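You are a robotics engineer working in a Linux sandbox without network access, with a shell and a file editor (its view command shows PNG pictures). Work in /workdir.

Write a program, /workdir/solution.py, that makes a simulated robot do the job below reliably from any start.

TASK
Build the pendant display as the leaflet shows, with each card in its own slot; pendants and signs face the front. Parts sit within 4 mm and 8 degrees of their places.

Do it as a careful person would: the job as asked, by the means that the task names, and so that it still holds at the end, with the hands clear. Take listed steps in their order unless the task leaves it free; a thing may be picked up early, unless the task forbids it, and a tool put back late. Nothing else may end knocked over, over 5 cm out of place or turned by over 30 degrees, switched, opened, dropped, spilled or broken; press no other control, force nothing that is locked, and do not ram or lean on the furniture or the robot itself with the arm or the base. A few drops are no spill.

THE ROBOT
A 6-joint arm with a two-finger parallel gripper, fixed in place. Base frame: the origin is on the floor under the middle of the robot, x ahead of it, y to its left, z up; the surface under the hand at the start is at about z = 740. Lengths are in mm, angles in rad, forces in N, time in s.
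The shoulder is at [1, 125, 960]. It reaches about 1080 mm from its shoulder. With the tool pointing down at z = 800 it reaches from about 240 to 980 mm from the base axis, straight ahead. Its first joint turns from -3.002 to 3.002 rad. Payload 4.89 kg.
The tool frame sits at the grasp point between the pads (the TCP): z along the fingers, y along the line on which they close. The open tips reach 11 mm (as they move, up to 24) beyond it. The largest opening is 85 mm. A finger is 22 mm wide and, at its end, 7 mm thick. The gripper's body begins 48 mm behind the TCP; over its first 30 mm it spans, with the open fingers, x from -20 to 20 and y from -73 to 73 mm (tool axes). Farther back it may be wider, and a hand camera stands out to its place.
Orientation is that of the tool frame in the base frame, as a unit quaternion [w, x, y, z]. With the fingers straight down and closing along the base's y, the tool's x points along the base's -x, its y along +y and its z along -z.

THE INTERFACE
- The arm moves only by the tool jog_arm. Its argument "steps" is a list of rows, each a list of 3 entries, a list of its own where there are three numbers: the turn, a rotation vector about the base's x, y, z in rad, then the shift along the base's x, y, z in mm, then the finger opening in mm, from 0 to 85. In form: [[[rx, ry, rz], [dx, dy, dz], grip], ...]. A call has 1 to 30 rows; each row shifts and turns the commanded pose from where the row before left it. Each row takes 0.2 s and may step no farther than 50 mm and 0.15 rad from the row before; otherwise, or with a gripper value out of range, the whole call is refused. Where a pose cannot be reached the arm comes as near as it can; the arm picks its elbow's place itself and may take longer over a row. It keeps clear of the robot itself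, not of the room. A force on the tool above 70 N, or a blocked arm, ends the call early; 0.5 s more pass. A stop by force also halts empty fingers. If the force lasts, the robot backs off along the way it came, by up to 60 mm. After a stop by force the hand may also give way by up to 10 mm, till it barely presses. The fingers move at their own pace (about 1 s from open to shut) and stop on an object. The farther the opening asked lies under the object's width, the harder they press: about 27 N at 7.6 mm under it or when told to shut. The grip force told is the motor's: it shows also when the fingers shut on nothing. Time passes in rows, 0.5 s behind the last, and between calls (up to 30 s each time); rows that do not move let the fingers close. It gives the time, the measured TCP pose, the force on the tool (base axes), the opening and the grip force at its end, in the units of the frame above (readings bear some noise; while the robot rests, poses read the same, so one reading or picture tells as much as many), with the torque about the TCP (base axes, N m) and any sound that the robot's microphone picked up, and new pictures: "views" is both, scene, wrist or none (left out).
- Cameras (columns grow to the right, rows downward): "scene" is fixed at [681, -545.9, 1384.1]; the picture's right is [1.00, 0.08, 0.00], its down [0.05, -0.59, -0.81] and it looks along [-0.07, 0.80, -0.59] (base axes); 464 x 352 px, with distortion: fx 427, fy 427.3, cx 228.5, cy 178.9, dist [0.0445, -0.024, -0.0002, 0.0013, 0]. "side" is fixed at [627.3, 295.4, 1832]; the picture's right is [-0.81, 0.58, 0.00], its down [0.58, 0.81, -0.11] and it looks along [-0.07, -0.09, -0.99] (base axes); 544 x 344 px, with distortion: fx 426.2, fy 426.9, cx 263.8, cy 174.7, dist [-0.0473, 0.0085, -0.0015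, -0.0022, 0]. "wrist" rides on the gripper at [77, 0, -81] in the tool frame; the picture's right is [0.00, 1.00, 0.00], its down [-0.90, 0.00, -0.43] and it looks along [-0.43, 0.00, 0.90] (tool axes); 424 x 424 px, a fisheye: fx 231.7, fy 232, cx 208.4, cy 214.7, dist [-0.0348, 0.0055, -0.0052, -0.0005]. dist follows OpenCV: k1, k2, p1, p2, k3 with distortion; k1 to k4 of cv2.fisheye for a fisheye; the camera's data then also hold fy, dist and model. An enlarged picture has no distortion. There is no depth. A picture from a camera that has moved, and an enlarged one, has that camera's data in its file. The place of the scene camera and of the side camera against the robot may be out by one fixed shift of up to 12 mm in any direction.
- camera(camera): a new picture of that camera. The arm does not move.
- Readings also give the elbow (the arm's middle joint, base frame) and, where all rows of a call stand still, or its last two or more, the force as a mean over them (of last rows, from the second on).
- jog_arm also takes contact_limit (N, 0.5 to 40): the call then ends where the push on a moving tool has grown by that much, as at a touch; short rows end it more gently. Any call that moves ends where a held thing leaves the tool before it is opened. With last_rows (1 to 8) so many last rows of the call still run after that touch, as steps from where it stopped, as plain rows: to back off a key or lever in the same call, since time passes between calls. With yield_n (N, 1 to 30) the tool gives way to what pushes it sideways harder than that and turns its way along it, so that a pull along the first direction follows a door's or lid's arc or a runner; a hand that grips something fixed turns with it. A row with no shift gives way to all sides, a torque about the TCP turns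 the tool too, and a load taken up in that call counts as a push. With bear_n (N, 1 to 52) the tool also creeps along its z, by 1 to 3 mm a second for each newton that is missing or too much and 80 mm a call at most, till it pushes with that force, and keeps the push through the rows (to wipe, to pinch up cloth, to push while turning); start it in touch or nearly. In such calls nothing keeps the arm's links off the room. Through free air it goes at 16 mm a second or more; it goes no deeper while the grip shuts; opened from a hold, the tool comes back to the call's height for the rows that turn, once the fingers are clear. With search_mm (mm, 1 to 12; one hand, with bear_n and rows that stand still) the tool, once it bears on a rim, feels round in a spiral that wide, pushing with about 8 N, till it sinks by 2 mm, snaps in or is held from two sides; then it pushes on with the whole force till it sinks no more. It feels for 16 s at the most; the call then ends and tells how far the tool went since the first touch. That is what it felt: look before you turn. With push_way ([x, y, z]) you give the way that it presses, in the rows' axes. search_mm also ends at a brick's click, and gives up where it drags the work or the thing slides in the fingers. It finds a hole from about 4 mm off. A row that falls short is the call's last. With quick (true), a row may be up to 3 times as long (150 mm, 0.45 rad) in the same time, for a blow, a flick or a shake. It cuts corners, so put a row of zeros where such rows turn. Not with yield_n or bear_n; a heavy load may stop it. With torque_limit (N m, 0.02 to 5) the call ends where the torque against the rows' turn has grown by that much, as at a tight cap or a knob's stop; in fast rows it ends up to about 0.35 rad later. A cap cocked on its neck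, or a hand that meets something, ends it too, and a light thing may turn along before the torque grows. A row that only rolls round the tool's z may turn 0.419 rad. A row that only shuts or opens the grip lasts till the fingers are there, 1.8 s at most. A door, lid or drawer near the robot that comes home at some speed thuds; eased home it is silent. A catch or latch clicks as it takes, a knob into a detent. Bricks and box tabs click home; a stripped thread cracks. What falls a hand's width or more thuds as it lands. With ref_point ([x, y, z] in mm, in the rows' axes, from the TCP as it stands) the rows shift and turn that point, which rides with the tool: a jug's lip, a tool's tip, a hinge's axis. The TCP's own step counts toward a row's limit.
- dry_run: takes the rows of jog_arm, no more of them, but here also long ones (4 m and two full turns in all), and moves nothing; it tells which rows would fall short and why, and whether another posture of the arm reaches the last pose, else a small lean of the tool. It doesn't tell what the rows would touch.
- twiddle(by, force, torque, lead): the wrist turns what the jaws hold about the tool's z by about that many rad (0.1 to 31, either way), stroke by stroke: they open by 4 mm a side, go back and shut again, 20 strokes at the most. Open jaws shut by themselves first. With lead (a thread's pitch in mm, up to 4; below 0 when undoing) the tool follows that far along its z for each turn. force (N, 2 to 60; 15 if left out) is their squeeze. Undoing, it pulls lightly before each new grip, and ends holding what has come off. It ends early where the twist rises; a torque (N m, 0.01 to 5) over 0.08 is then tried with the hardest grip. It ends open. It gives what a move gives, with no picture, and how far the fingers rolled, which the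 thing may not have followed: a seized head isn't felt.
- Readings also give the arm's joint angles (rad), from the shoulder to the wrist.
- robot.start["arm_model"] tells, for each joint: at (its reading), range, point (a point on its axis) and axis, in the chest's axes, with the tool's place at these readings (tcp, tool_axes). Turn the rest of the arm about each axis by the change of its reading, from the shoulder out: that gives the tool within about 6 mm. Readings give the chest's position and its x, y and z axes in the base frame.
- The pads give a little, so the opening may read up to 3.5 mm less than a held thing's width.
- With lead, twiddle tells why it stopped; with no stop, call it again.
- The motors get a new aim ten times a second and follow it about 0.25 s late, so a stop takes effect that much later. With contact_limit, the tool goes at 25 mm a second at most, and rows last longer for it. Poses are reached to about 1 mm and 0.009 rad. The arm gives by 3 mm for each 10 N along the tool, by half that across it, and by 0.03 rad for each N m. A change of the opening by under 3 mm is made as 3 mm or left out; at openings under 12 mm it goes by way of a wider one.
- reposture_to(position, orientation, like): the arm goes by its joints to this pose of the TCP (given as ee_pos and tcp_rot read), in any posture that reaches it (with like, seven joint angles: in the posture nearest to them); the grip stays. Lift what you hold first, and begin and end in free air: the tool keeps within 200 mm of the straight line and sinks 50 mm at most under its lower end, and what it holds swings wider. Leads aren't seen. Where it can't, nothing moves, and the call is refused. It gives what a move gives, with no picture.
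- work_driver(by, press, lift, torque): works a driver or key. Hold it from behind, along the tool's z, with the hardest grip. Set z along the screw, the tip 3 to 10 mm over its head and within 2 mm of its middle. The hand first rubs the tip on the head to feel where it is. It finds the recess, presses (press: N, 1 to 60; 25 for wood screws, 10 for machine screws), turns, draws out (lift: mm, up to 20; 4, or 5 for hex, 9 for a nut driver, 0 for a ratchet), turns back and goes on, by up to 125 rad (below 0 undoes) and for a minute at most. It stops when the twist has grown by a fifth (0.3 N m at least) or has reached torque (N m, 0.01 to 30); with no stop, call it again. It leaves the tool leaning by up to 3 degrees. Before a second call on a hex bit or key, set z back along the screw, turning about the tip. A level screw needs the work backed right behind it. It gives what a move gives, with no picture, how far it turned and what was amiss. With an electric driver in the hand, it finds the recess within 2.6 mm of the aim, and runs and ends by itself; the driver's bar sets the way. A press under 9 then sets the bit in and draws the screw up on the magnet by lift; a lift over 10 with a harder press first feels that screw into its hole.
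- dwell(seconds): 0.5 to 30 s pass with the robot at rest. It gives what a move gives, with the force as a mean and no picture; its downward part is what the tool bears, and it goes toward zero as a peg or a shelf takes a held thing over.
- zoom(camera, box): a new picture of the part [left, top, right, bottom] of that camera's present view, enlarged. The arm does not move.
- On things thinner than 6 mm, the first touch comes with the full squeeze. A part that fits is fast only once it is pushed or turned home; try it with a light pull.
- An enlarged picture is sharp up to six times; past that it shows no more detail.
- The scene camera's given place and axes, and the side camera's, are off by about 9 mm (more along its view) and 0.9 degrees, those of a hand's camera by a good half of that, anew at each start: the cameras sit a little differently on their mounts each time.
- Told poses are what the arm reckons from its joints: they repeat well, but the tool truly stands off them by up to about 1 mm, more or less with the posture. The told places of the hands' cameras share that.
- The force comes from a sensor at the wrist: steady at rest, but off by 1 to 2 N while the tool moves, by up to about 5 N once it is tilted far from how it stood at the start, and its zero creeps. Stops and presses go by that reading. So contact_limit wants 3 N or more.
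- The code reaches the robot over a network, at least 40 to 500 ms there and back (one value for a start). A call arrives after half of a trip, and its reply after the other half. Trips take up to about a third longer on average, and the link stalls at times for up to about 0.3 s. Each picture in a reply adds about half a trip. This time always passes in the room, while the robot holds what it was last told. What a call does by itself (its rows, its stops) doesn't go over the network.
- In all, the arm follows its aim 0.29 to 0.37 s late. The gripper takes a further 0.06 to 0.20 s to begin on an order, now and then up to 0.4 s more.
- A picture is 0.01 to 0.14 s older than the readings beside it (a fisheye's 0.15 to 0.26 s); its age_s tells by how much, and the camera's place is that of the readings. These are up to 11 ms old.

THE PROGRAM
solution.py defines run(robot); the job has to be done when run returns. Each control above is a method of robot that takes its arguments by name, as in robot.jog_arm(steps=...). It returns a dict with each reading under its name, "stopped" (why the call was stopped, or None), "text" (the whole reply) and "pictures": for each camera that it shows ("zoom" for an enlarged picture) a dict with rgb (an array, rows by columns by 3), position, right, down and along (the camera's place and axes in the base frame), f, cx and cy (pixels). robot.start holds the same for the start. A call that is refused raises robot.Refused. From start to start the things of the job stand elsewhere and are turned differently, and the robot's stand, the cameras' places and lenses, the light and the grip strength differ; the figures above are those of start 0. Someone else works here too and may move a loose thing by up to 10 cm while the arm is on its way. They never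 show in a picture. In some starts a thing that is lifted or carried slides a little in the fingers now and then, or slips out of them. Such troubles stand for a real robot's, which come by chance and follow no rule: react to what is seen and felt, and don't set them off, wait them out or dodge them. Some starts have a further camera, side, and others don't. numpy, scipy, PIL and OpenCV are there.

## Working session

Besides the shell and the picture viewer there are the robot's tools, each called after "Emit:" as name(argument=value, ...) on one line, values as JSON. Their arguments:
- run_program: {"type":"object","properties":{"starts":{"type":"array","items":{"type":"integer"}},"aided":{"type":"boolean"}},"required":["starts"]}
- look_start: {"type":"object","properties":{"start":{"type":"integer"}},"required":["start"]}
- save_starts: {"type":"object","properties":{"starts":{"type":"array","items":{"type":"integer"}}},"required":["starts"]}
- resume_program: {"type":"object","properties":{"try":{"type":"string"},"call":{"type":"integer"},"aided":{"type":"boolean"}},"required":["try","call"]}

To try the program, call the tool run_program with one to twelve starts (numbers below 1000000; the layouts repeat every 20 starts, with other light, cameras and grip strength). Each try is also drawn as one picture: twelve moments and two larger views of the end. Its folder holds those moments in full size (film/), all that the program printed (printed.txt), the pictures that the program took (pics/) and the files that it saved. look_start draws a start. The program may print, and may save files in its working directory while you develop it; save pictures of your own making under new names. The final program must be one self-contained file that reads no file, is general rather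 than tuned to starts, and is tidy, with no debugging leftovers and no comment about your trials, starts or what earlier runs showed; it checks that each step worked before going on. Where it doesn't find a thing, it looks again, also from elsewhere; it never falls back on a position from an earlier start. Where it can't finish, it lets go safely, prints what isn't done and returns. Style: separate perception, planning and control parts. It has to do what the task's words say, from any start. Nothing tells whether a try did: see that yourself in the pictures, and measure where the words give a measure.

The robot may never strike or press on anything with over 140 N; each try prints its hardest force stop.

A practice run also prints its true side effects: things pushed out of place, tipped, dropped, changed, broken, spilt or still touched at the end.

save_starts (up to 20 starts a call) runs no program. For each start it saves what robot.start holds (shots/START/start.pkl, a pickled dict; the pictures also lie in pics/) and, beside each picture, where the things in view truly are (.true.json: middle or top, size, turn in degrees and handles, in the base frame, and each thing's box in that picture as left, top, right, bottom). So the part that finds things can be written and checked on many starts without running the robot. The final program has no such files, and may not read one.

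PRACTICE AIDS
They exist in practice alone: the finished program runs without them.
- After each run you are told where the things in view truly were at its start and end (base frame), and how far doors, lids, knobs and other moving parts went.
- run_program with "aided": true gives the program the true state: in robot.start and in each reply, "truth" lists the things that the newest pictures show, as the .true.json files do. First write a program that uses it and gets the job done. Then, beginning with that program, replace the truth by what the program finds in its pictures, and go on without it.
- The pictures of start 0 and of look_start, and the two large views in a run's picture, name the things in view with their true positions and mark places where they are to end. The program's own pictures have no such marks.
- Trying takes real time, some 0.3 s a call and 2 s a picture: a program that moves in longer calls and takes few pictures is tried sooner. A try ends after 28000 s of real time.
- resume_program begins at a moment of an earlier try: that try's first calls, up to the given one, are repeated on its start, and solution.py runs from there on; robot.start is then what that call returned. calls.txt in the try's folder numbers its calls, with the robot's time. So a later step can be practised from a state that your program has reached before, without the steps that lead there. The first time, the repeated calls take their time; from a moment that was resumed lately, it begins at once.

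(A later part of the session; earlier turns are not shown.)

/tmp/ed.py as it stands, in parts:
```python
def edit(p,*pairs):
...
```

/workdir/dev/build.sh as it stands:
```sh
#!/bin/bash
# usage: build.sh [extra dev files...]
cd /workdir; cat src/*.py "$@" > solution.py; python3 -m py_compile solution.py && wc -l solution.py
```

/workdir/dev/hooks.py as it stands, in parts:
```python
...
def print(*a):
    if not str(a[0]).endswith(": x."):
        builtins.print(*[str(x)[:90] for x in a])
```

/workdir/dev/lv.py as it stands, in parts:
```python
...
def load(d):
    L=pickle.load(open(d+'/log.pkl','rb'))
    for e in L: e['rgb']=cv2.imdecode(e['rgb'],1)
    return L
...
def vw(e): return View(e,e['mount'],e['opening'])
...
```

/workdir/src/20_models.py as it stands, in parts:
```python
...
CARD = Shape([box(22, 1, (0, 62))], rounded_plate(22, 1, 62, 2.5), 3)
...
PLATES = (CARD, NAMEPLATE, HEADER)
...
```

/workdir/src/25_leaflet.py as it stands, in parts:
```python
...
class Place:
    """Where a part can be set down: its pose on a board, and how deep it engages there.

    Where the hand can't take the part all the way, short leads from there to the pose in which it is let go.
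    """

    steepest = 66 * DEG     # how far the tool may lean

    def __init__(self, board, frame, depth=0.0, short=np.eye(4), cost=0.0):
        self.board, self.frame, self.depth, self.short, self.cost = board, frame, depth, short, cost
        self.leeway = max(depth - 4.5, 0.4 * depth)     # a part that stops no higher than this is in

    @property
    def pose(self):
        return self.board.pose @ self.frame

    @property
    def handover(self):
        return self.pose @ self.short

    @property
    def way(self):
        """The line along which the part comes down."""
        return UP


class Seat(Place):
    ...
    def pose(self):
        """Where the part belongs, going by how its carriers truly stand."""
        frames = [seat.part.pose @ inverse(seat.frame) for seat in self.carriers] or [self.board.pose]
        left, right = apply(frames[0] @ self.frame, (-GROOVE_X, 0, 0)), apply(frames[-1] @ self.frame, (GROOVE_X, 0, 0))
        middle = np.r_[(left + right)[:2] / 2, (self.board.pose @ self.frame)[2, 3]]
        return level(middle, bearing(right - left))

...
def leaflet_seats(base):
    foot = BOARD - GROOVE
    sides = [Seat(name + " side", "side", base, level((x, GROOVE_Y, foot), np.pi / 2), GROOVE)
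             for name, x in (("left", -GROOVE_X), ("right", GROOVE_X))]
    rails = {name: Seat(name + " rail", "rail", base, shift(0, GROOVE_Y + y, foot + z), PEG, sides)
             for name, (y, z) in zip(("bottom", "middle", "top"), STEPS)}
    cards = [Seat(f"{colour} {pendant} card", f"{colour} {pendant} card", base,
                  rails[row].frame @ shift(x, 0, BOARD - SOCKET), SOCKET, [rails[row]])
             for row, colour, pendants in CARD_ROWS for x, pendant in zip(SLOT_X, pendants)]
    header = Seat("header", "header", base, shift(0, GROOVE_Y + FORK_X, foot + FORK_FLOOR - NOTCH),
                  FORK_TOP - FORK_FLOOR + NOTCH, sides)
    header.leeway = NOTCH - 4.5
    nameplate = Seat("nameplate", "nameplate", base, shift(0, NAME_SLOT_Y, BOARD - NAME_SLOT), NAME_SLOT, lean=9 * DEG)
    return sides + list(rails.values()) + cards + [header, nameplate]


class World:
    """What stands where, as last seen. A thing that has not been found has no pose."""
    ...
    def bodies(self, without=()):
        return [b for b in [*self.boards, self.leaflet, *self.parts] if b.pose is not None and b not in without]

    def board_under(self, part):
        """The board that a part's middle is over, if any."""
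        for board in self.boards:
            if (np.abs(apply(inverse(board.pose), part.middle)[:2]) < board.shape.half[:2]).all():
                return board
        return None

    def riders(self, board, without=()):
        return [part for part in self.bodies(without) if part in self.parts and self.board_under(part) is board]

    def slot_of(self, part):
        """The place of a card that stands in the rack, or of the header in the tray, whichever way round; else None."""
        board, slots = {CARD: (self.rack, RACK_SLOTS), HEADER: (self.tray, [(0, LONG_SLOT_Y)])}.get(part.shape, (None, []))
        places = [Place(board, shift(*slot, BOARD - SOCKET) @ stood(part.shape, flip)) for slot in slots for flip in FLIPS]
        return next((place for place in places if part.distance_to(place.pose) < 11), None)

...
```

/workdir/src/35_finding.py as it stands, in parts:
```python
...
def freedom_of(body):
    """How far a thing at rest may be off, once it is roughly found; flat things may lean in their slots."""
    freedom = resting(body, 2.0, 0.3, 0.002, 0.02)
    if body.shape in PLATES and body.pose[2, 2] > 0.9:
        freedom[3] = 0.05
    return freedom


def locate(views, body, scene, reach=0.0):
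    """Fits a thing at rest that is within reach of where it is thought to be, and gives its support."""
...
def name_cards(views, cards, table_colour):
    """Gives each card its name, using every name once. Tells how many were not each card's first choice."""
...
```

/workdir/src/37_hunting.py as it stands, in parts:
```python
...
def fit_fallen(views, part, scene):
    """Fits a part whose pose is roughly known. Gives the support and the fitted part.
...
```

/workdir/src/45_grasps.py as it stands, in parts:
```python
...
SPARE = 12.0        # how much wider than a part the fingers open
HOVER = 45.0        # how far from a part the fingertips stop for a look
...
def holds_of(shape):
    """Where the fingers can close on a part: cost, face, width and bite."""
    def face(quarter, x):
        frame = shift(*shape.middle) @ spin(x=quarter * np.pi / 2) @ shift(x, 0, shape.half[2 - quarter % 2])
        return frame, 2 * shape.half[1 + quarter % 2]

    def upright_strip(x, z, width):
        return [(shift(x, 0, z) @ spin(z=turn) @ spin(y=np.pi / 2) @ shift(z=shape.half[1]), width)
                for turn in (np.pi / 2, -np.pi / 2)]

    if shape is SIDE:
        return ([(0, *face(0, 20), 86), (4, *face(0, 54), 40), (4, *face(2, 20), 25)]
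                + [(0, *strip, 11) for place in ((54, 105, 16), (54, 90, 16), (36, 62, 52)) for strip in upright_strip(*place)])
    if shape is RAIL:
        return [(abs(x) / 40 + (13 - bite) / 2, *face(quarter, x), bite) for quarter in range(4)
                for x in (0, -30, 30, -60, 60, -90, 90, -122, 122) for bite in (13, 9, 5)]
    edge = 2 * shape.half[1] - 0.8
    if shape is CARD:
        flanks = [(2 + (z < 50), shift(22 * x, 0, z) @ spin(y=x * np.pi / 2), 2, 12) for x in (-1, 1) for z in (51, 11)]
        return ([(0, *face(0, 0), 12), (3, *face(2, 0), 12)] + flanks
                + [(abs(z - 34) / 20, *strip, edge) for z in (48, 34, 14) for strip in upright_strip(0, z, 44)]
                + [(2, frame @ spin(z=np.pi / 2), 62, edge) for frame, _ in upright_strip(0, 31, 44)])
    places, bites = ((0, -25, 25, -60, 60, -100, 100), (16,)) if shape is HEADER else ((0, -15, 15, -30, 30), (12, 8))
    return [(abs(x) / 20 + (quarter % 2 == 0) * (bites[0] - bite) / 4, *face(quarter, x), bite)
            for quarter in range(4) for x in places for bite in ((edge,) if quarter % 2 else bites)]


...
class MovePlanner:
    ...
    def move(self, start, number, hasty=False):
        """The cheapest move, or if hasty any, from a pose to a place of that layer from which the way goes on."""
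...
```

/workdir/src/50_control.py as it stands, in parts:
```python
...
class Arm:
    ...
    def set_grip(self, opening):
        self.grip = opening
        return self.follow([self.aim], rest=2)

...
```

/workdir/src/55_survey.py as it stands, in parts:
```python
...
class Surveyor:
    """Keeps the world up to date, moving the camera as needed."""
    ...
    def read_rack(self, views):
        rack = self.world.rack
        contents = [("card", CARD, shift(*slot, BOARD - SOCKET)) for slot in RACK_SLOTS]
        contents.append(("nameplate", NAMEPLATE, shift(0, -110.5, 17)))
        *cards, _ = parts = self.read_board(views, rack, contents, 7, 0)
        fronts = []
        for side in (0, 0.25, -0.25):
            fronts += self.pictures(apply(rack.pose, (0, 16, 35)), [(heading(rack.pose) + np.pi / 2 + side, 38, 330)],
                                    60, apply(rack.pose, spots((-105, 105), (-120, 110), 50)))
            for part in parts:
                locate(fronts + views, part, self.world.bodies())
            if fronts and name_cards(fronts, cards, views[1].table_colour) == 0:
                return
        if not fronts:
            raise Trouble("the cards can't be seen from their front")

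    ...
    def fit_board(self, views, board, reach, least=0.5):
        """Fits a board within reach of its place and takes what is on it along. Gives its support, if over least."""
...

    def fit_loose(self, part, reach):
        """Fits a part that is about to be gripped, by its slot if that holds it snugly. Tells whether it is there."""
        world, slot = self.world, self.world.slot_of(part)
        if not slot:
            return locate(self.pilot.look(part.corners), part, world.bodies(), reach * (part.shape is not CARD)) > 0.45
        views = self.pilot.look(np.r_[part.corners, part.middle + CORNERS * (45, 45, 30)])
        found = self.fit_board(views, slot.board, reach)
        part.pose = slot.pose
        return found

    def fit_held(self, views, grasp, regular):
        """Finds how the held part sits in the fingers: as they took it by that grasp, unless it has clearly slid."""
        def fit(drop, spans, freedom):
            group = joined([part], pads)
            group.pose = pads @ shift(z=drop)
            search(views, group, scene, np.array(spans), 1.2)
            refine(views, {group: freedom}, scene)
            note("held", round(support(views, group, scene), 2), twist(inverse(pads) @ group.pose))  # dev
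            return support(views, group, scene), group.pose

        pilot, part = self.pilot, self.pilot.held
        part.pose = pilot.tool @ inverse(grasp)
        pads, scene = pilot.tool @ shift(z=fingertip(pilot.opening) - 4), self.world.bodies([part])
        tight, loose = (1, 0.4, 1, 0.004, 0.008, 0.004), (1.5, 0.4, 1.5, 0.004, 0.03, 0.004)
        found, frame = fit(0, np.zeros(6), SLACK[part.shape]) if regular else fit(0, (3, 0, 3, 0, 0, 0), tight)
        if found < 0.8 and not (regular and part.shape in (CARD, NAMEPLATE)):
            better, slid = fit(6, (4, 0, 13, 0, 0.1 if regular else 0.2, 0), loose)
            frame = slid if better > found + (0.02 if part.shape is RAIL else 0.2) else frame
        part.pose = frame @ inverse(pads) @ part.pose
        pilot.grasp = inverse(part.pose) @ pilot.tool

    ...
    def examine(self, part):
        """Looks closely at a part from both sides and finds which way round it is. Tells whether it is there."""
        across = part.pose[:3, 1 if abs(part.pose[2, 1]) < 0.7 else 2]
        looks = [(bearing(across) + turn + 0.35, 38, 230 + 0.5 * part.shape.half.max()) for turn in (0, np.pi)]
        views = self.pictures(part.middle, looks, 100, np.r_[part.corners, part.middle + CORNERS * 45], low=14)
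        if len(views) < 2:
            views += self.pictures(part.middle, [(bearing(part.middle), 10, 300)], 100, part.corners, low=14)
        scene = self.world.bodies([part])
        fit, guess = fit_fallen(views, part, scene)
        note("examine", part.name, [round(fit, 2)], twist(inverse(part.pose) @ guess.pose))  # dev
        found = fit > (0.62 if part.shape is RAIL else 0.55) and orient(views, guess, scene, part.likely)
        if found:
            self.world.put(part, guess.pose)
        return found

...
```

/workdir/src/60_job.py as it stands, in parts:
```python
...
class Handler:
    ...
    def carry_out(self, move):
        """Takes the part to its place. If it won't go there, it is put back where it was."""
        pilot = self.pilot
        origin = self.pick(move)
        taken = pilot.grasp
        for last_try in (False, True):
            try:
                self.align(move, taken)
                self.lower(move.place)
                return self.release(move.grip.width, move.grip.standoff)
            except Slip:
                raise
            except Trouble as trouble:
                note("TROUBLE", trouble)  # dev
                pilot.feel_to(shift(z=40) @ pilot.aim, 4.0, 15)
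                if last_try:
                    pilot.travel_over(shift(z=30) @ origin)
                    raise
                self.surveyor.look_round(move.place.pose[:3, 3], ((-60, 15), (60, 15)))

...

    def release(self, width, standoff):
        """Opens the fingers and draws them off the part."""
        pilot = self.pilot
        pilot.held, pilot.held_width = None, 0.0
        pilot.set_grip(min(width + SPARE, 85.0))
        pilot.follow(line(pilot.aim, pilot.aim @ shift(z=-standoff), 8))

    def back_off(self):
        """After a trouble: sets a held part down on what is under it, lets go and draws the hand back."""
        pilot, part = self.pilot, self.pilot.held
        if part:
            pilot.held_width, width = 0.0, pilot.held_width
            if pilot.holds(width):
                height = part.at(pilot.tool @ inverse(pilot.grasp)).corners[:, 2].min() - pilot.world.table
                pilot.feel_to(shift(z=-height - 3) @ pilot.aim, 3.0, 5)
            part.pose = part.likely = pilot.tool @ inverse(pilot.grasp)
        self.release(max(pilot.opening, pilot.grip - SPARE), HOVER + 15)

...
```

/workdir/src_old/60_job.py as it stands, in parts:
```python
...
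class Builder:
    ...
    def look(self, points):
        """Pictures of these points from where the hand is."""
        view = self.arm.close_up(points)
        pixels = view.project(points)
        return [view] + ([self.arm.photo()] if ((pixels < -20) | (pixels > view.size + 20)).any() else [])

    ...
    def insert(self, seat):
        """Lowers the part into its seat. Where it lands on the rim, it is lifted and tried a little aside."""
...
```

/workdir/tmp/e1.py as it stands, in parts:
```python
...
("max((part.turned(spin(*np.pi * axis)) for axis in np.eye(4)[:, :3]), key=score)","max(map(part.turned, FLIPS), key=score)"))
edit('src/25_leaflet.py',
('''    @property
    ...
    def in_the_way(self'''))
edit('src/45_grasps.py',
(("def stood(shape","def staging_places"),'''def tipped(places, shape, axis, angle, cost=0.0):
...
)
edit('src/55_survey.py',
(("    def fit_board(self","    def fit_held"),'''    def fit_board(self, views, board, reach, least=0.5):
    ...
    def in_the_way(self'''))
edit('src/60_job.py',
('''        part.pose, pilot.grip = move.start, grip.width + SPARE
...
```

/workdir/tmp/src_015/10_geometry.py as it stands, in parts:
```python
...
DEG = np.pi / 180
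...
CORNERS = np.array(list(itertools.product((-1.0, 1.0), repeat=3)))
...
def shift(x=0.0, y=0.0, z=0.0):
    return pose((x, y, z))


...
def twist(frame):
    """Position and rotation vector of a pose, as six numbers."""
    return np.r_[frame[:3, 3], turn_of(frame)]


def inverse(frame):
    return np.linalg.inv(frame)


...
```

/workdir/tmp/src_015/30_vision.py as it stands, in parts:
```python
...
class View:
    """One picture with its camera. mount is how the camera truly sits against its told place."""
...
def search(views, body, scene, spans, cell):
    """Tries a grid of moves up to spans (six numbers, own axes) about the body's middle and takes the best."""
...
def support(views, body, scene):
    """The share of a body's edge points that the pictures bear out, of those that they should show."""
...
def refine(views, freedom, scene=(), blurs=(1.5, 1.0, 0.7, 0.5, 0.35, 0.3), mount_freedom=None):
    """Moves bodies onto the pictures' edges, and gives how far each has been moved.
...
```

```bash
cd /workdir && python3 - <<'E'
import sys; sys.path.insert(0,'dev')
from ed import edit
edit('src/55_survey.py',
("""            for part in parts:
                locate(fronts + views, part, self.world.bodies())
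""","""            self.fit_board(fronts, rack, 5)
            for part in parts:
                locate(fronts, part, self.world.bodies())
"""),
(("    def fit_loose(","    def fit_held("),'''    def fit_loose(self, part, reach):
        """Fits a part that is about to be gripped, and tells whether it is there.

        The hand sees a standing plate edge-on, so its place along its length is taken from the board that holds it.
        """
        world = self.world
        board, slot, reach = world.holder(part), world.slot_of(part), reach
        if not board:
            return locate(self.pilot.look(part.corners), part, world.bodies(), reach * (part.shape is not CARD)) > 0.45
        views = self.pilot.look(np.r_[part.corners, part.middle + CORNERS * (45, 45, 30)])
        found = self.fit_board(views, board, reach)
        if slot:
            part.pose = slot.pose
            return found > 0
        search(views, part, world.bodies(), np.array([0, reach / 2, 0, 0, 0, 0]), 1.0)
        refine(views, {part: np.minimum(freedom_of(part), (0.2, 2, 0.3, 1, 1, 1))}, world.bodies())
        return support(views, part, world.bodies()) > 0.45

'''),
("""        scene = self.world.bodies([part])
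        fit, guess = fit_fallen(views, part, scene)
""","""        if self.world.holder(part):
            self.fit_board(views, self.world.holder(part), 3)
        scene = self.world.bodies([part])
        fit, guess = fit_fallen(views, part, scene)
"""),
("board, slot, reach = world.holder(part), world.slot_of(part), reach","board, slot = world.holder(part), world.slot_of(part)"))
edit('src/25_leaflet.py',
("""    def riders(self""",'''    def holder(self, part):
        """The board on which a part stands, if it is a plate on edge."""
        return self.board_under(part) if part.shape in PLATES and abs(part.pose[2, 1]) < 0.3 else None

    def riders(self'''),
("self.leeway = max(depth - 4.5, 0.4 * depth)     # a part that stops no higher than this is in\n",
 "self.leeway = min(0.54 * depth, depth - 3.3)    # a part that stops no higher than this is in\n"),
("""    steepest = 66 * DEG     # how far the tool may lean
""","""    steepest = 66 * DEG     # how far the tool may lean
    spare = 12.0            # how much wider than the part the fingers open
"""),
("""    rails = {name""","""    for side in sides:      # a side whose low end catches on the rim tips in the fingers, so it is aimed away from that
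        side.short = shift(x=0.5)
    rails = {name"""),
("""    return sides + list(""","""    nameplate.spare = 7.0
    return sides + list("""))
edit('src/45_grasps.py',
("((0, -15, 15, -30, 30), (12, 8))","((0, -15, 15, -30, 30), (8, 12))"),
("(quarter % 2 == 0) * (bites[0] - bite) / 4","(quarter % 2 == 0) * (bite - bites[0]) / 4"))
edit('src/60_job.py',
("return self.release(move.grip.width, move.grip.standoff)","return self.release(move.grip.width + move.place.spare, move.grip.standoff)"),
("def release(self, width, standoff):","def release(self, opening, standoff):"),
("pilot.set_grip(min(width + SPARE, 85.0))","pilot.set_grip(min(opening, 85.0))"),
("self.release(max(pilot.opening, pilot.grip - SPARE), HOVER + 15)","self.release(max(pilot.opening + SPARE, pilot.grip), HOVER + 15)"))
E
cat > tmp/t78.py <<'E'
import sys,re; dirs=sys.argv[1:]; sys.argv=sys.argv[:1]
exec(open('/workdir/dev/lv.py').read())
N=[]
def note(*a): N.append(a)
class P: held=None
for d in dirs:
    L=pickle.load(open(d+'/log.pkl','rb'))[:15]
    for e in L: e['rgb']=cv2.imdecode(e['rgb'],1)
    B=bodies(L[14]); w=World(); bs={b.name:b for b in B}
    for b in w.boards: b.pose=bs[b.name].pose
    w.leaflet.pose=bs['leaflet'].pose; w.parts=[b for b in B if b.name not in('base','tray','rack','leaflet')]
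    cards=[b for b in w.parts if b.shape is CARD]; old=[c.name for c in cards]
    for c in cards: c.pose=w.slot_of(c).pose
    s=Surveyor.__new__(Surveyor); s.world=w; s.pilot=P
    fronts=[vw(L[8])]; N.clear(); s.fit_board(fronts,w.rack,5)
    for p in cards+[bs['nameplate']]: locate(fronts,p,w.bodies())
    name_cards(fronts,cards,View(L[1],L[8]['mount'],L[1]['opening']).table_colour)
    print(d[5:],N[0][1],N[0][2][:3].round(1),N[-1][1:],old==[c.name for c in cards],[l.split('names')[1].strip()[:8] for l in open(d+'/notes.txt') if ' names ' in l],twist(inverse(w.rack.pose)@bs['nameplate'].pose).round(1)[:3])
E
python3 tmp/t78.py runs/01[678]* | sed 's/np.float[0-9]*//g; s/np.int64//'
```

```text
016_start15 0.81 [-0.   0.2 -0.2] ((0), (0.3525045684479654)) True ['0 0.2532'] [   0.4 -110.6   16.2]
016_start2 0.87 [-0.1  1.   0.3] ((0), (0.3695515722569198)) True ['0 0.4038'] [   0.3 -110.5   15.9]
016_start5 0.81 [ 0.5 -1.2  0.3] ((0), (0.5280228729503357)) True ['0 0.5150'] [   0.5 -110.6   17.2]
017_start20 0.7 [ 0.8 -2.6  0.5] ((0), (0.5537756325881427)) True ['0 0.6718'] [   0.7 -110.2   16.8]
017_start28 0.83 [ 0.1  0.8 -0.2] ((0), (0.3189427063336597)) True ['0 0.4426'] [   0.3 -110.4   16.7]
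017_start34 0.8 [ 0.2 -0.6 -0.3] ((0), (0.34101148374996076)) True ['0 0.4889'] [   0.3 -110.2   16.9]
017_start36 0.89 [-0.8  0.8 -0.4] ((0), (0.5950399659903374)) True ['0 0.5330'] [   0.3 -110.7   16.8]
017_start38 0.88 [-1.   1.9  0.4] ((0), (0.3689131408271633)) True ['1 0.0746', '1 0.2566', '1 0.2157'] [   0.6 -109.9   16.8]
017_start39 0.83 [ 0.3 -0.4 -0. ] ((0), (0.31888543826912763)) True ['0 0.1248'] [  -0.1 -110.6   16.7]
018_start21 0.88 [-1.4  0.6 -0.1] ((0), (0.5235837845598816)) True ['0 0.4661'] [   0.5 -110.4   16.8]
018_start22 0.86 [-0.   0.2  0.1] ((0), (0.399592329294733)) True ['0 0.3663'] [   0.1 -111.    16.7]
018_start23 0.86 [-1.   1.1 -0. ] ((0), (0.3715412823606543)) True ['1 0.0806', '1 0.1755', '0 0.5651'] [   0.5 -110.5   16. ]
018_start24 0.89 [-0.2  2.2 -0.2] ((0), (0.6491798634044315)) True ['1 0.0152', '0 0.6334'] [   0.3 -110.7   16.2]
018_start25 0.77 [ 0.8 -2.4 -0.6] ((0), (0.5651746995788631)) True ['0 0.4308'] [  -0.2 -110.3   16.1]
018_start26 0.89 [-0.8  1.4 -0.2] ((0), (0.518214317537518)) True ['0 0.4351'] [   0.2 -110.6   16.9]
018_start27 0.82 [ 1.5 -1.5 -0.4] ((0), (0.6012258017874019)) True ['0 0.6174'] [   0.2 -111.1   15.7]
018_start29 0.84 [-0.8  0.6 -0.7] ((0), (0.4186775411156973)) True ['0 0.5256'] [   1.7 -109.7   16.7]
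```

```bash
cd /workdir && dev/build.sh dev/hooks.py
```

```text
2409 solution.py
```

Emit:
run_program(starts=[30,31,32,33,35,37,41,42])

```text
start 30: the program ran to its end; ended at 20842 s after 7741 calls; force stops 1, the hardest at 70 N; side effects: none; picture: runs/019_start30/film.png
truly, at the start (base frame, mm): display base middle [596.0, 350.0, 749.0], turned -172.0 degrees; stepped side middle [358.0, 468.0, 810.0], turned -45.0 degrees; stepped side middle [465.0, 576.0, 810.0], turned -45.0 degrees; slotted rail middle [301.0, 632.0, 767.0], turned 45.0 degrees; slotted rail middle [338.0, 595.0, 767.0], turned 45.0 degrees; slotted rail middle [435.0, 433.0, 752.0], turned -135.0 degrees; header sign middle [447.0, 486.0, 773.0], turned -135.0 degrees; brass nameplate middle [717.0, 66.0, 773.0], turned -45.0 degrees; round pendant card middle [823.0, 172.0, 775.0], turned -45.0 degrees; bar pendant card middle [801.0, 48.0, 775.0], turned -45.0 degrees; ring pendant card middle [809.0, 261.0, 775.0], turned -45.0 degrees; diamond pendant card middle [787.0, 136.0, 775.0], turned -45.0 degrees; bar pendant card middle [699.0, 150.0, 775.0], turned -45.0 degrees; ring pendant card middle [911.0, 159.0, 775.0], turned -45.0 degrees; diamond pendant card middle [838.0, 85.0, 775.0], turned -45.0 degrees; round pendant card middle [735.0, 187.0, 775.0], turned -45.0 degrees
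truly, at the end (base frame, mm): display base middle [599.0, 351.0, 749.0], turned -173.0 degrees; stepped side middle [730.0, 354.0, 814.0], turned -172.0 degrees; stepped side middle [472.0, 320.0, 814.0], turned -173.0 degrees; slotted rail middle [595.0, 382.0, 781.0], turned 7.0 degrees; slotted rail middle [599.0, 346.0, 803.0], turned 8.0 degrees; slotted rail middle [604.0, 311.0, 825.0], turned -172.0 degrees; header sign middle [608.0, 283.0, 879.0], turned -173.0 degrees; brass nameplate middle [590.0, 419.0, 764.0], turned -173.0 degrees; round pendant card middle [683.0, 397.0, 807.0], turned -173.0 degrees; bar pendant card middle [624.0, 389.0, 807.0], turned -173.0 degrees; ring pendant card middle [565.0, 377.0, 807.0], turned -173.0 degrees; diamond pendant card middle [506.0, 374.0, 807.0], turned -173.0 degrees; bar pendant card middle [694.0, 323.0, 760.0], turned -173.0 degrees; ring pendant card middle [633.0, 315.0, 760.0], turned -173.0 degrees; diamond pendant card middle [569.0, 345.0, 829.0], turned -172.0 degrees; round pendant card middle [510.0, 338.0, 829.0], turned -172.0 degrees
r card.
The teal ring card has to wait: there is no room to grip the teal ring card.
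The teal bar card has to wait: there is no room to grip the teal bar card.
The teal ring card has to wait: there is no room to grip the teal ring card.
The teal bar card has to wait: there is no room to grip the teal bar card.
The teal ring card has to wait: there is no room to grip the teal ring card.
The teal bar card has to wait: there is no room to grip the teal bar card.
The teal ring card has to wait: there is no room to grip the teal ring card.
The teal bar card has to wait: there is no room to grip the teal bar card.
The teal ring card has to wait: there is no room to grip the teal ring card.
The teal bar card has to wait: there is no room to grip the teal bar card.
The teal ring card has to wait: there is no room to grip the teal ring card.
The teal bar card has to wait: there is no room to grip the teal bar card.
The teal ring card has to wait: there is no room to grip the teal ring card.
The teal bar card has to wait: there is no room to grip the teal bar card.
The teal ring card has to wait: there is no room to grip the teal ring card.
The teal bar card has to wait: there is no room to grip the teal bar card.
teal diamond card: the teal diamond card is not between the fingers.
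teal diamond card: the teal diamond card is not between the fingers.
teal diamond card: the rail is not where it was.
teal diamond card: the teal diamond card is not where it was.
The teal diamond card has to wait: what carries it is not in place.
middle rail: the fingers met something at the rail.
The teal bar card has to wait: there is no room to grip the teal bar card.
The teal bar card has to wait: there is no room to grip the teal bar card.
The teal bar card has to wait: there is no room to grip the teal bar card.
The teal bar card has to wait: there is no room to grip the teal bar card.
The teal bar card has to wait: there is no room to grip the teal bar card.
The teal bar card has to wait: there is no room to grip the teal bar card.
The teal bar card has to wait: there is no room to grip the teal bar card.
The teal bar card has to wait: there is no room to grip the teal bar card.
The teal bar card has to wait: there is no room to grip the teal bar card.
The teal bar card has to wait: there is no room to grip the teal bar card.
The teal bar card has to wait: there is no room to grip the teal bar card.
Not in place: black ring card, black diamond card, teal bar card, teal ring card.

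start 31: the program ran to its end; ended at 1224 s after 445 calls; force stops 0; side effects: none; picture: runs/019_start31/film.png
truly, at the start (base frame, mm): display base middle [591.0, 150.0, 749.0], turned 48.0 degrees; stepped side middle [361.0, 258.0, 810.0], turned -45.0 degrees; stepped side middle [469.0, 365.0, 810.0], turned -45.0 degrees; slotted rail middle [305.0, 422.0, 767.0], turned 45.0 degrees; slotted rail middle [342.0, 385.0, 767.0], turned 45.0 degrees; slotted rail middle [378.0, 349.0, 767.0], turned 45.0 degrees; header sign middle [450.0, 276.0, 773.0], turned -135.0 degrees; brass nameplate middle [710.0, -138.0, 773.0], turned -47.0 degrees; round pendant card middle [819.0, -36.0, 775.0], turned -47.0 degrees; bar pendant card middle [793.0, -159.0, 775.0], turned -47.0 degrees; ring pendant card middle [809.0, 53.0, 775.0], turned -47.0 degrees; diamond pendant card middle [782.0, -70.0, 775.0], turned -47.0 degrees; bar pendant card middle [695.0, -53.0, 775.0], turned -47.0 degrees; ring pendant card middle [907.0, -52.0, 775.0], turned -47.0 degrees; diamond pendant card middle [831.0, -123.0, 775.0], turned -47.0 degrees; round pendant card middle [732.0, -18.0, 775.0], turned -47.0 degrees
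truly, at the end (base frame, mm): display base middle [591.0, 150.0, 749.0], turned 48.0 degrees; stepped side middle [492.0, 64.0, 814.0], turned 48.0 degrees; stepped side middle [667.0, 257.0, 814.0], turned 48.0 degrees; slotted rail middle [587.0, 154.0, 803.0], turned 48.0 degrees; slotted rail middle [614.0, 130.0, 781.0], turned 48.0 degrees; slotted rail middle [560.0, 178.0, 825.0], turned 48.0 degrees; header sign middle [540.0, 197.0, 879.0], turned 48.0 degrees; brass nameplate middle [641.0, 105.0, 764.0], turned 48.0 degrees; round pendant card middle [556.0, 62.0, 807.0], turned 48.0 degrees; bar pendant card middle [594.0, 106.0, 807.0], turned 48.0 degrees; ring pendant card middle [636.0, 150.0, 807.0], turned 48.0 degrees; diamond pendant card middle [676.0, 194.0, 807.0], turned 48.0 degrees; bar pendant card middle [526.0, 87.0, 829.0], turned 48.0 degrees; ring pendant card middle [565.0, 132.0, 829.0], turned 48.0 degrees; diamond pendant card middle [609.0, 173.0, 829.0], turned 48.0 degrees; round pendant card middle [649.0, 218.0, 829.0], turned 47.0 degrees
The display is built.

start 32: the program ran to its end; ended at 1244 s after 465 calls; force stops 0; side effects: none; picture: runs/019_start32/film.png
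truly, at the start (base frame, mm): display base middle [561.0, 327.0, 749.0], turned -137.0 degrees; stepped side middle [322.0, 433.0, 810.0], turned -45.0 degrees; stepped side middle [430.0, 540.0, 810.0], turned -45.0 degrees; slotted rail middle [266.0, 597.0, 767.0], turned 45.0 degrees; slotted rail middle [303.0, 560.0, 767.0], turned 45.0 degrees; slotted rail middle [339.0, 523.0, 767.0], turned 45.0 degrees; header sign middle [412.0, 451.0, 773.0], turned -135.0 degrees; brass nameplate middle [683.0, 32.0, 773.0], turned -45.0 degrees; round pendant card middle [789.0, 137.0, 775.0], turned -45.0 degrees; bar pendant card middle [766.0, 13.0, 775.0], turned -45.0 degrees; ring pendant card middle [776.0, 225.0, 775.0], turned -45.0 degrees; diamond pendant card middle [753.0, 101.0, 775.0], turned -45.0 degrees; bar pendant card middle [665.0, 116.0, 775.0], turned -45.0 degrees; ring pendant card middle [877.0, 123.0, 775.0], turned -45.0 degrees; diamond pendant card middle [803.0, 50.0, 775.0], turned -45.0 degrees; round pendant card middle [702.0, 152.0, 775.0], turned -45.0 degrees
truly, at the end (base frame, mm): display base middle [561.0, 327.0, 749.0], turned -137.0 degrees; stepped side middle [667.0, 405.0, 814.0], turned -137.0 degrees; stepped side middle [476.0, 229.0, 814.0], turned -137.0 degrees; slotted rail middle [588.0, 298.0, 825.0], turned 43.0 degrees; slotted rail middle [540.0, 350.0, 781.0], turned 43.0 degrees; slotted rail middle [564.0, 324.0, 803.0], turned 43.0 degrees; header sign middle [608.0, 277.0, 879.0], turned -137.0 degrees; brass nameplate middle [515.0, 377.0, 764.0], turned -137.0 degrees; round pendant card middle [603.0, 414.0, 807.0], turned -137.0 degrees; bar pendant card middle [559.0, 372.0, 807.0], turned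 -137.0 degrees; ring pendant card middle [516.0, 332.0, 807.0], turned -137.0 degrees; diamond pendant card middle [471.0, 291.0, 807.0], turned -137.0 degrees; bar pendant card middle [627.0, 387.0, 829.0], turned -137.0 degrees; ring pendant card middle [584.0, 345.0, 829.0], turned -137.0 degrees; diamond pendant card middle [542.0, 302.0, 829.0], turned -137.0 degrees; round pendant card middle [498.0, 262.0, 829.0], turned -137.0 degrees
The display is built.

start 33: the program ran to its end; ended at 1182 s after 494 calls; force stops 0; side effects: none; picture: runs/019_start33/film.png
truly, at the start (base frame, mm): display base middle [622.0, 99.0, 749.0], turned -45.0 degrees; stepped side middle [358.0, 185.0, 810.0], turned -45.0 degrees; stepped side middle [465.0, 293.0, 810.0], turned -45.0 degrees; slotted rail middle [301.0, 349.0, 767.0], turned 45.0 degrees; slotted rail middle [338.0, 313.0, 767.0], turned 45.0 degrees; slotted rail middle [501.0, 160.0, 767.0], turned -121.0 degrees; header sign middle [447.0, 204.0, 773.0], turned -135.0 degrees; brass nameplate middle [723.0, -218.0, 773.0], turned -40.0 degrees; round pendant card middle [819.0, -104.0, 775.0], turned -40.0 degrees; bar pendant card middle [808.0, -230.0, 775.0], turned -40.0 degrees; ring pendant card middle [799.0, -17.0, 775.0], turned -40.0 degrees; diamond pendant card middle [786.0, -143.0, 775.0], turned -40.0 degrees; bar pendant card middle [698.0, -136.0, 775.0], turned -40.0 degrees; ring pendant card middle [908.0, -111.0, 775.0], turned -40.0 degrees; diamond pendant card middle [841.0, -190.0, 775.0], turned -40.0 degrees; round pendant card middle [731.0, -97.0, 775.0], turned -40.0 degrees
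truly, at the end (base frame, mm): display base middle [622.0, 99.0, 749.0], turned -45.0 degrees; stepped side middle [540.0, 201.0, 814.0], turned -45.0 degrees; stepped side middle [725.0, 18.0, 814.0], turned -45.0 degrees; slotted rail middle [626.0, 103.0, 803.0], turned -45.0 degrees; slotted rail middle [600.0, 77.0, 781.0], turned 135.0 degrees; slotted rail middle [651.0, 128.0, 825.0], turned 135.0 degrees; header sign middle [671.0, 148.0, 879.0], turned -45.0 degrees; brass nameplate middle [575.0, 51.0, 764.0], turned -45.0 degrees; round pendant card middle [534.0, 139.0, 807.0], turned -45.0 degrees; bar pendant card middle [578.0, 98.0, 807.0], turned -45.0 degrees; ring pendant card middle [620.0, 54.0, 807.0], turned -45.0 degrees; diamond pendant card middle [662.0, 12.0, 807.0], turned -45.0 degrees; bar pendant card middle [561.0, 165.0, 829.0], turned -45.0 degrees; ring pendant card middle [603.0, 122.0, 829.0], turned -45.0 degrees; diamond pendant card middle [645.0, 80.0, 829.0], turned -45.0 degrees; round pendant card middle [687.0, 37.0, 829.0], turned -45.0 degrees
right side: the part slipped out of the fingers.
The display is built.

start 35: the program ran to its end; ended at 1475 s after 546 calls; force stops 0; side effects: none; picture: runs/019_start35/film.png
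truly, at the start (base frame, mm): display base middle [631.0, 169.0, 749.0], turned -42.0 degrees; stepped side middle [396.0, 291.0, 810.0], turned -45.0 degrees; stepped side middle [503.0, 399.0, 810.0], turned -45.0 degrees; slotted rail middle [338.0, 455.0, 767.0], turned 45.0 degrees; slotted rail middle [375.0, 418.0, 767.0], turned 45.0 degrees; slotted rail middle [482.0, 237.0, 752.0], turned 48.0 degrees; header sign middle [485.0, 310.0, 773.0], turned -135.0 degrees; brass nameplate middle [752.0, -110.0, 773.0], turned -45.0 degrees; round pendant card middle [858.0, -4.0, 775.0], turned -45.0 degrees; bar pendant card middle [836.0, -128.0, 775.0], turned -45.0 degrees; ring pendant card middle [845.0, 84.0, 775.0], turned -45.0 degrees; diamond pendant card middle [822.0, -41.0, 775.0], turned -45.0 degrees; bar pendant card middle [734.0, -26.0, 775.0], turned -45.0 degrees; ring pendant card middle [946.0, -18.0, 775.0], turned -45.0 degrees; diamond pendant card middle [873.0, -92.0, 775.0], turned -45.0 degrees; round pendant card middle [771.0, 10.0, 775.0], turned -45.0 degrees
truly, at the end (base frame, mm): display base middle [631.0, 169.0, 749.0], turned -42.0 degrees; stepped side middle [544.0, 267.0, 814.0], turned -42.0 degrees; stepped side middle [738.0, 93.0, 814.0], turned -42.0 degrees; slotted rail middle [634.0, 173.0, 803.0], turned -42.0 degrees; slotted rail middle [610.0, 146.0, 781.0], turned -42.0 degrees; slotted rail middle [658.0, 199.0, 825.0], turned -42.0 degrees; header sign middle [677.0, 221.0, 879.0], turned -42.0 degrees; brass nameplate middle [585.0, 119.0, 764.0], turned -42.0 degrees; round pendant card middle [540.0, 204.0, 807.0], turned -42.0 degrees; bar pendant card middle [588.0, 168.0, 807.0], turned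 -42.0 degrees; ring pendant card middle [631.0, 125.0, 807.0], turned -42.0 degrees; diamond pendant card middle [675.0, 85.0, 807.0], turned -42.0 degrees; bar pendant card middle [566.0, 231.0, 829.0], turned -42.0 degrees; ring pendant card middle [613.0, 194.0, 829.0], turned -42.0 degrees; diamond pendant card middle [654.0, 151.0, 829.0], turned -42.0 degrees; round pendant card middle [699.0, 111.0, 829.0], turned -42.0 degrees
top rail: the part slipped out of the fingers.
top rail: the part slipped out of the fingers.
white round card: the part slipped out of the fingers.
The display is built.

start 37: the program ran to its end; ended at 1368 s after 549 calls; force stops 0; side effects: none; picture: runs/019_start37/film.png
truly, at the start (base frame, mm): display base middle [540.0, 178.0, 749.0], turned -45.0 degrees; stepped side middle [287.0, 256.0, 810.0], turned -45.0 degrees; stepped side middle [395.0, 363.0, 810.0], turned -45.0 degrees; slotted rail middle [230.0, 420.0, 767.0], turned 45.0 degrees; slotted rail middle [267.0, 383.0, 767.0], turned 45.0 degrees; slotted rail middle [304.0, 347.0, 767.0], turned 45.0 degrees; header sign middle [376.0, 274.0, 773.0], turned -135.0 degrees; brass nameplate middle [638.0, -133.0, 773.0], turned -50.0 degrees; round pendant card middle [752.0, -36.0, 775.0], turned -50.0 degrees; bar pendant card middle [720.0, -158.0, 775.0], turned -50.0 degrees; ring pendant card middle [747.0, 53.0, 775.0], turned -50.0 degrees; diamond pendant card middle [713.0, -69.0, 775.0], turned -50.0 degrees; bar pendant card middle [627.0, -47.0, 775.0], turned -50.0 degrees; ring pendant card middle [839.0, -57.0, 775.0], turned -50.0 degrees; diamond pendant card middle [760.0, -124.0, 775.0], turned -50.0 degrees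; round pendant card middle [666.0, -14.0, 775.0], turned -50.0 degrees
truly, at the end (base frame, mm): display base middle [540.0, 178.0, 749.0], turned -45.0 degrees; stepped side middle [642.0, 97.0, 814.0], turned -45.0 degrees; stepped side middle [459.0, 281.0, 814.0], turned -45.0 degrees; slotted rail middle [518.0, 156.0, 781.0], turned 135.0 degrees; slotted rail middle [544.0, 182.0, 803.0], turned 135.0 degrees; slotted rail middle [570.0, 207.0, 825.0], turned 135.0 degrees; header sign middle [589.0, 227.0, 879.0], turned -45.0 degrees; brass nameplate middle [491.0, 129.0, 764.0], turned -45.0 degrees; round pendant card middle [453.0, 218.0, 807.0], turned -45.0 degrees; bar pendant card middle [495.0, 177.0, 807.0], turned -45.0 degrees; ring pendant card middle [537.0, 133.0, 807.0], turned -45.0 degrees; diamond pendant card middle [579.0, 91.0, 807.0], turned -45.0 degrees; bar pendant card middle [482.0, 246.0, 829.0], turned -45.0 degrees; ring pendant card middle [522.0, 202.0, 829.0], turned -45.0 degrees; diamond pendant card middle [566.0, 161.0, 829.0], turned -45.0 degrees; round pendant card middle [606.0, 115.0, 829.0], turned -45.0 degrees
left side: the part slipped out of the fingers.
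white round card: the part slipped out of the fingers.
The display is built.

start 41: the program ran to its end; ended at 1084 s after 458 calls; force stops 0; side effects: none; picture: runs/019_start41/film.png
truly, at the start (base frame, mm): display base middle [552.0, 183.0, 749.0], turned -48.0 degrees; stepped side middle [299.0, 271.0, 810.0], turned -45.0 degrees; stepped side middle [407.0, 378.0, 810.0], turned -45.0 degrees; slotted rail middle [243.0, 436.0, 767.0], turned 45.0 degrees; slotted rail middle [280.0, 399.0, 767.0], turned 45.0 degrees; slotted rail middle [316.0, 362.0, 767.0], turned 45.0 degrees; header sign middle [388.0, 289.0, 773.0], turned -135.0 degrees; brass nameplate middle [677.0, -111.0, 773.0], turned -43.0 degrees; round pendant card middle [780.0, -2.0, 775.0], turned -43.0 degrees; bar pendant card middle [761.0, -126.0, 775.0], turned -43.0 degrees; ring pendant card middle [763.0, 86.0, 775.0], turned -43.0 degrees; diamond pendant card middle [745.0, -39.0, 775.0], turned -43.0 degrees; bar pendant card middle [656.0, -28.0, 775.0], turned -43.0 degrees; ring pendant card middle [868.0, -12.0, 775.0], turned -43.0 degrees; diamond pendant card middle [797.0, -88.0, 775.0], turned -43.0 degrees; round pendant card middle [692.0, 10.0, 775.0], turned -43.0 degrees
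truly, at the end (base frame, mm): display base middle [552.0, 184.0, 749.0], turned -49.0 degrees; stepped side middle [478.0, 291.0, 814.0], turned -49.0 degrees; stepped side middle [650.0, 96.0, 814.0], turned -49.0 degrees; slotted rail middle [529.0, 164.0, 781.0], turned 132.0 degrees; slotted rail middle [557.0, 187.0, 803.0], turned 132.0 degrees; slotted rail middle [584.0, 210.0, 825.0], turned 132.0 degrees; header sign middle [605.0, 229.0, 879.0], turned -48.0 degrees; brass nameplate middle [502.0, 139.0, 764.0], turned -49.0 degrees; round pendant card middle [467.0, 228.0, 807.0], turned -48.0 degrees; bar pendant card middle [507.0, 185.0, 807.0], turned -48.0 degrees; ring pendant card middle [547.0, 140.0, 807.0], turned -48.0 degrees; diamond pendant card middle [588.0, 95.0, 807.0], turned -48.0 degrees; bar pendant card middle [496.0, 252.0, 829.0], turned -48.0 degrees; ring pendant card middle [539.0, 210.0, 829.0], turned -48.0 degrees; diamond pendant card middle [575.0, 162.0, 829.0], turned -48.0 degrees; round pendant card middle [615.0, 117.0, 829.0], turned -48.0 degrees
The display is built.

start 42: the program ran to its end; ended at 1145 s after 452 calls; force stops 0; side effects: none; picture: runs/019_start42/film.png
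truly, at the start (base frame, mm): display base middle [689.0, 127.0, 749.0], turned -130.0 degrees; stepped side middle [429.0, 256.0, 810.0], turned -45.0 degrees; stepped side middle [536.0, 363.0, 810.0], turned -45.0 degrees; slotted rail middle [372.0, 420.0, 767.0], turned 45.0 degrees; slotted rail middle [409.0, 383.0, 767.0], turned 45.0 degrees; slotted rail middle [445.0, 347.0, 767.0], turned 45.0 degrees; header sign middle [518.0, 274.0, 773.0], turned -135.0 degrees; brass nameplate middle [787.0, -132.0, 773.0], turned -46.0 degrees; round pendant card middle [895.0, -28.0, 775.0], turned -46.0 degrees; bar pendant card middle [871.0, -151.0, 775.0], turned -46.0 degrees; ring pendant card middle [882.0, 61.0, 775.0], turned -46.0 degrees; diamond pendant card middle [858.0, -63.0, 775.0], turned -46.0 degrees; bar pendant card middle [770.0, -48.0, 775.0], turned -46.0 degrees; ring pendant card middle [983.0, -42.0, 775.0], turned -46.0 degrees; diamond pendant card middle [908.0, -115.0, 775.0], turned -46.0 degrees; round pendant card middle [807.0, -12.0, 775.0], turned -46.0 degrees
truly, at the end (base frame, mm): display base middle [689.0, 127.0, 749.0], turned -130.0 degrees; stepped side middle [617.0, 17.0, 814.0], turned -130.0 degrees; stepped side middle [784.0, 217.0, 814.0], turned -130.0 degrees; slotted rail middle [693.0, 124.0, 803.0], turned 50.0 degrees; slotted rail middle [721.0, 101.0, 825.0], turned 50.0 degrees; slotted rail middle [664.0, 146.0, 781.0], turned 50.0 degrees; header sign middle [742.0, 82.0, 879.0], turned -130.0 degrees; brass nameplate middle [636.0, 171.0, 764.0], turned -130.0 degrees; round pendant card middle [720.0, 216.0, 807.0], turned -130.0 degrees; bar pendant card middle [681.0, 171.0, 807.0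], turned -130.0 degrees; ring pendant card middle [643.0, 126.0, 807.0], turned -130.0 degrees; diamond pendant card middle [605.0, 79.0, 807.0], turned -130.0 degrees; bar pendant card middle [748.0, 194.0, 829.0], turned -130.0 degrees; ring pendant card middle [709.0, 148.0, 829.0], turned -130.0 degrees; diamond pendant card middle [675.0, 100.0, 829.0], turned -130.0 degrees; round pendant card middle [633.0, 56.0, 829.0], turned -130.0 degrees
The display is built.
```

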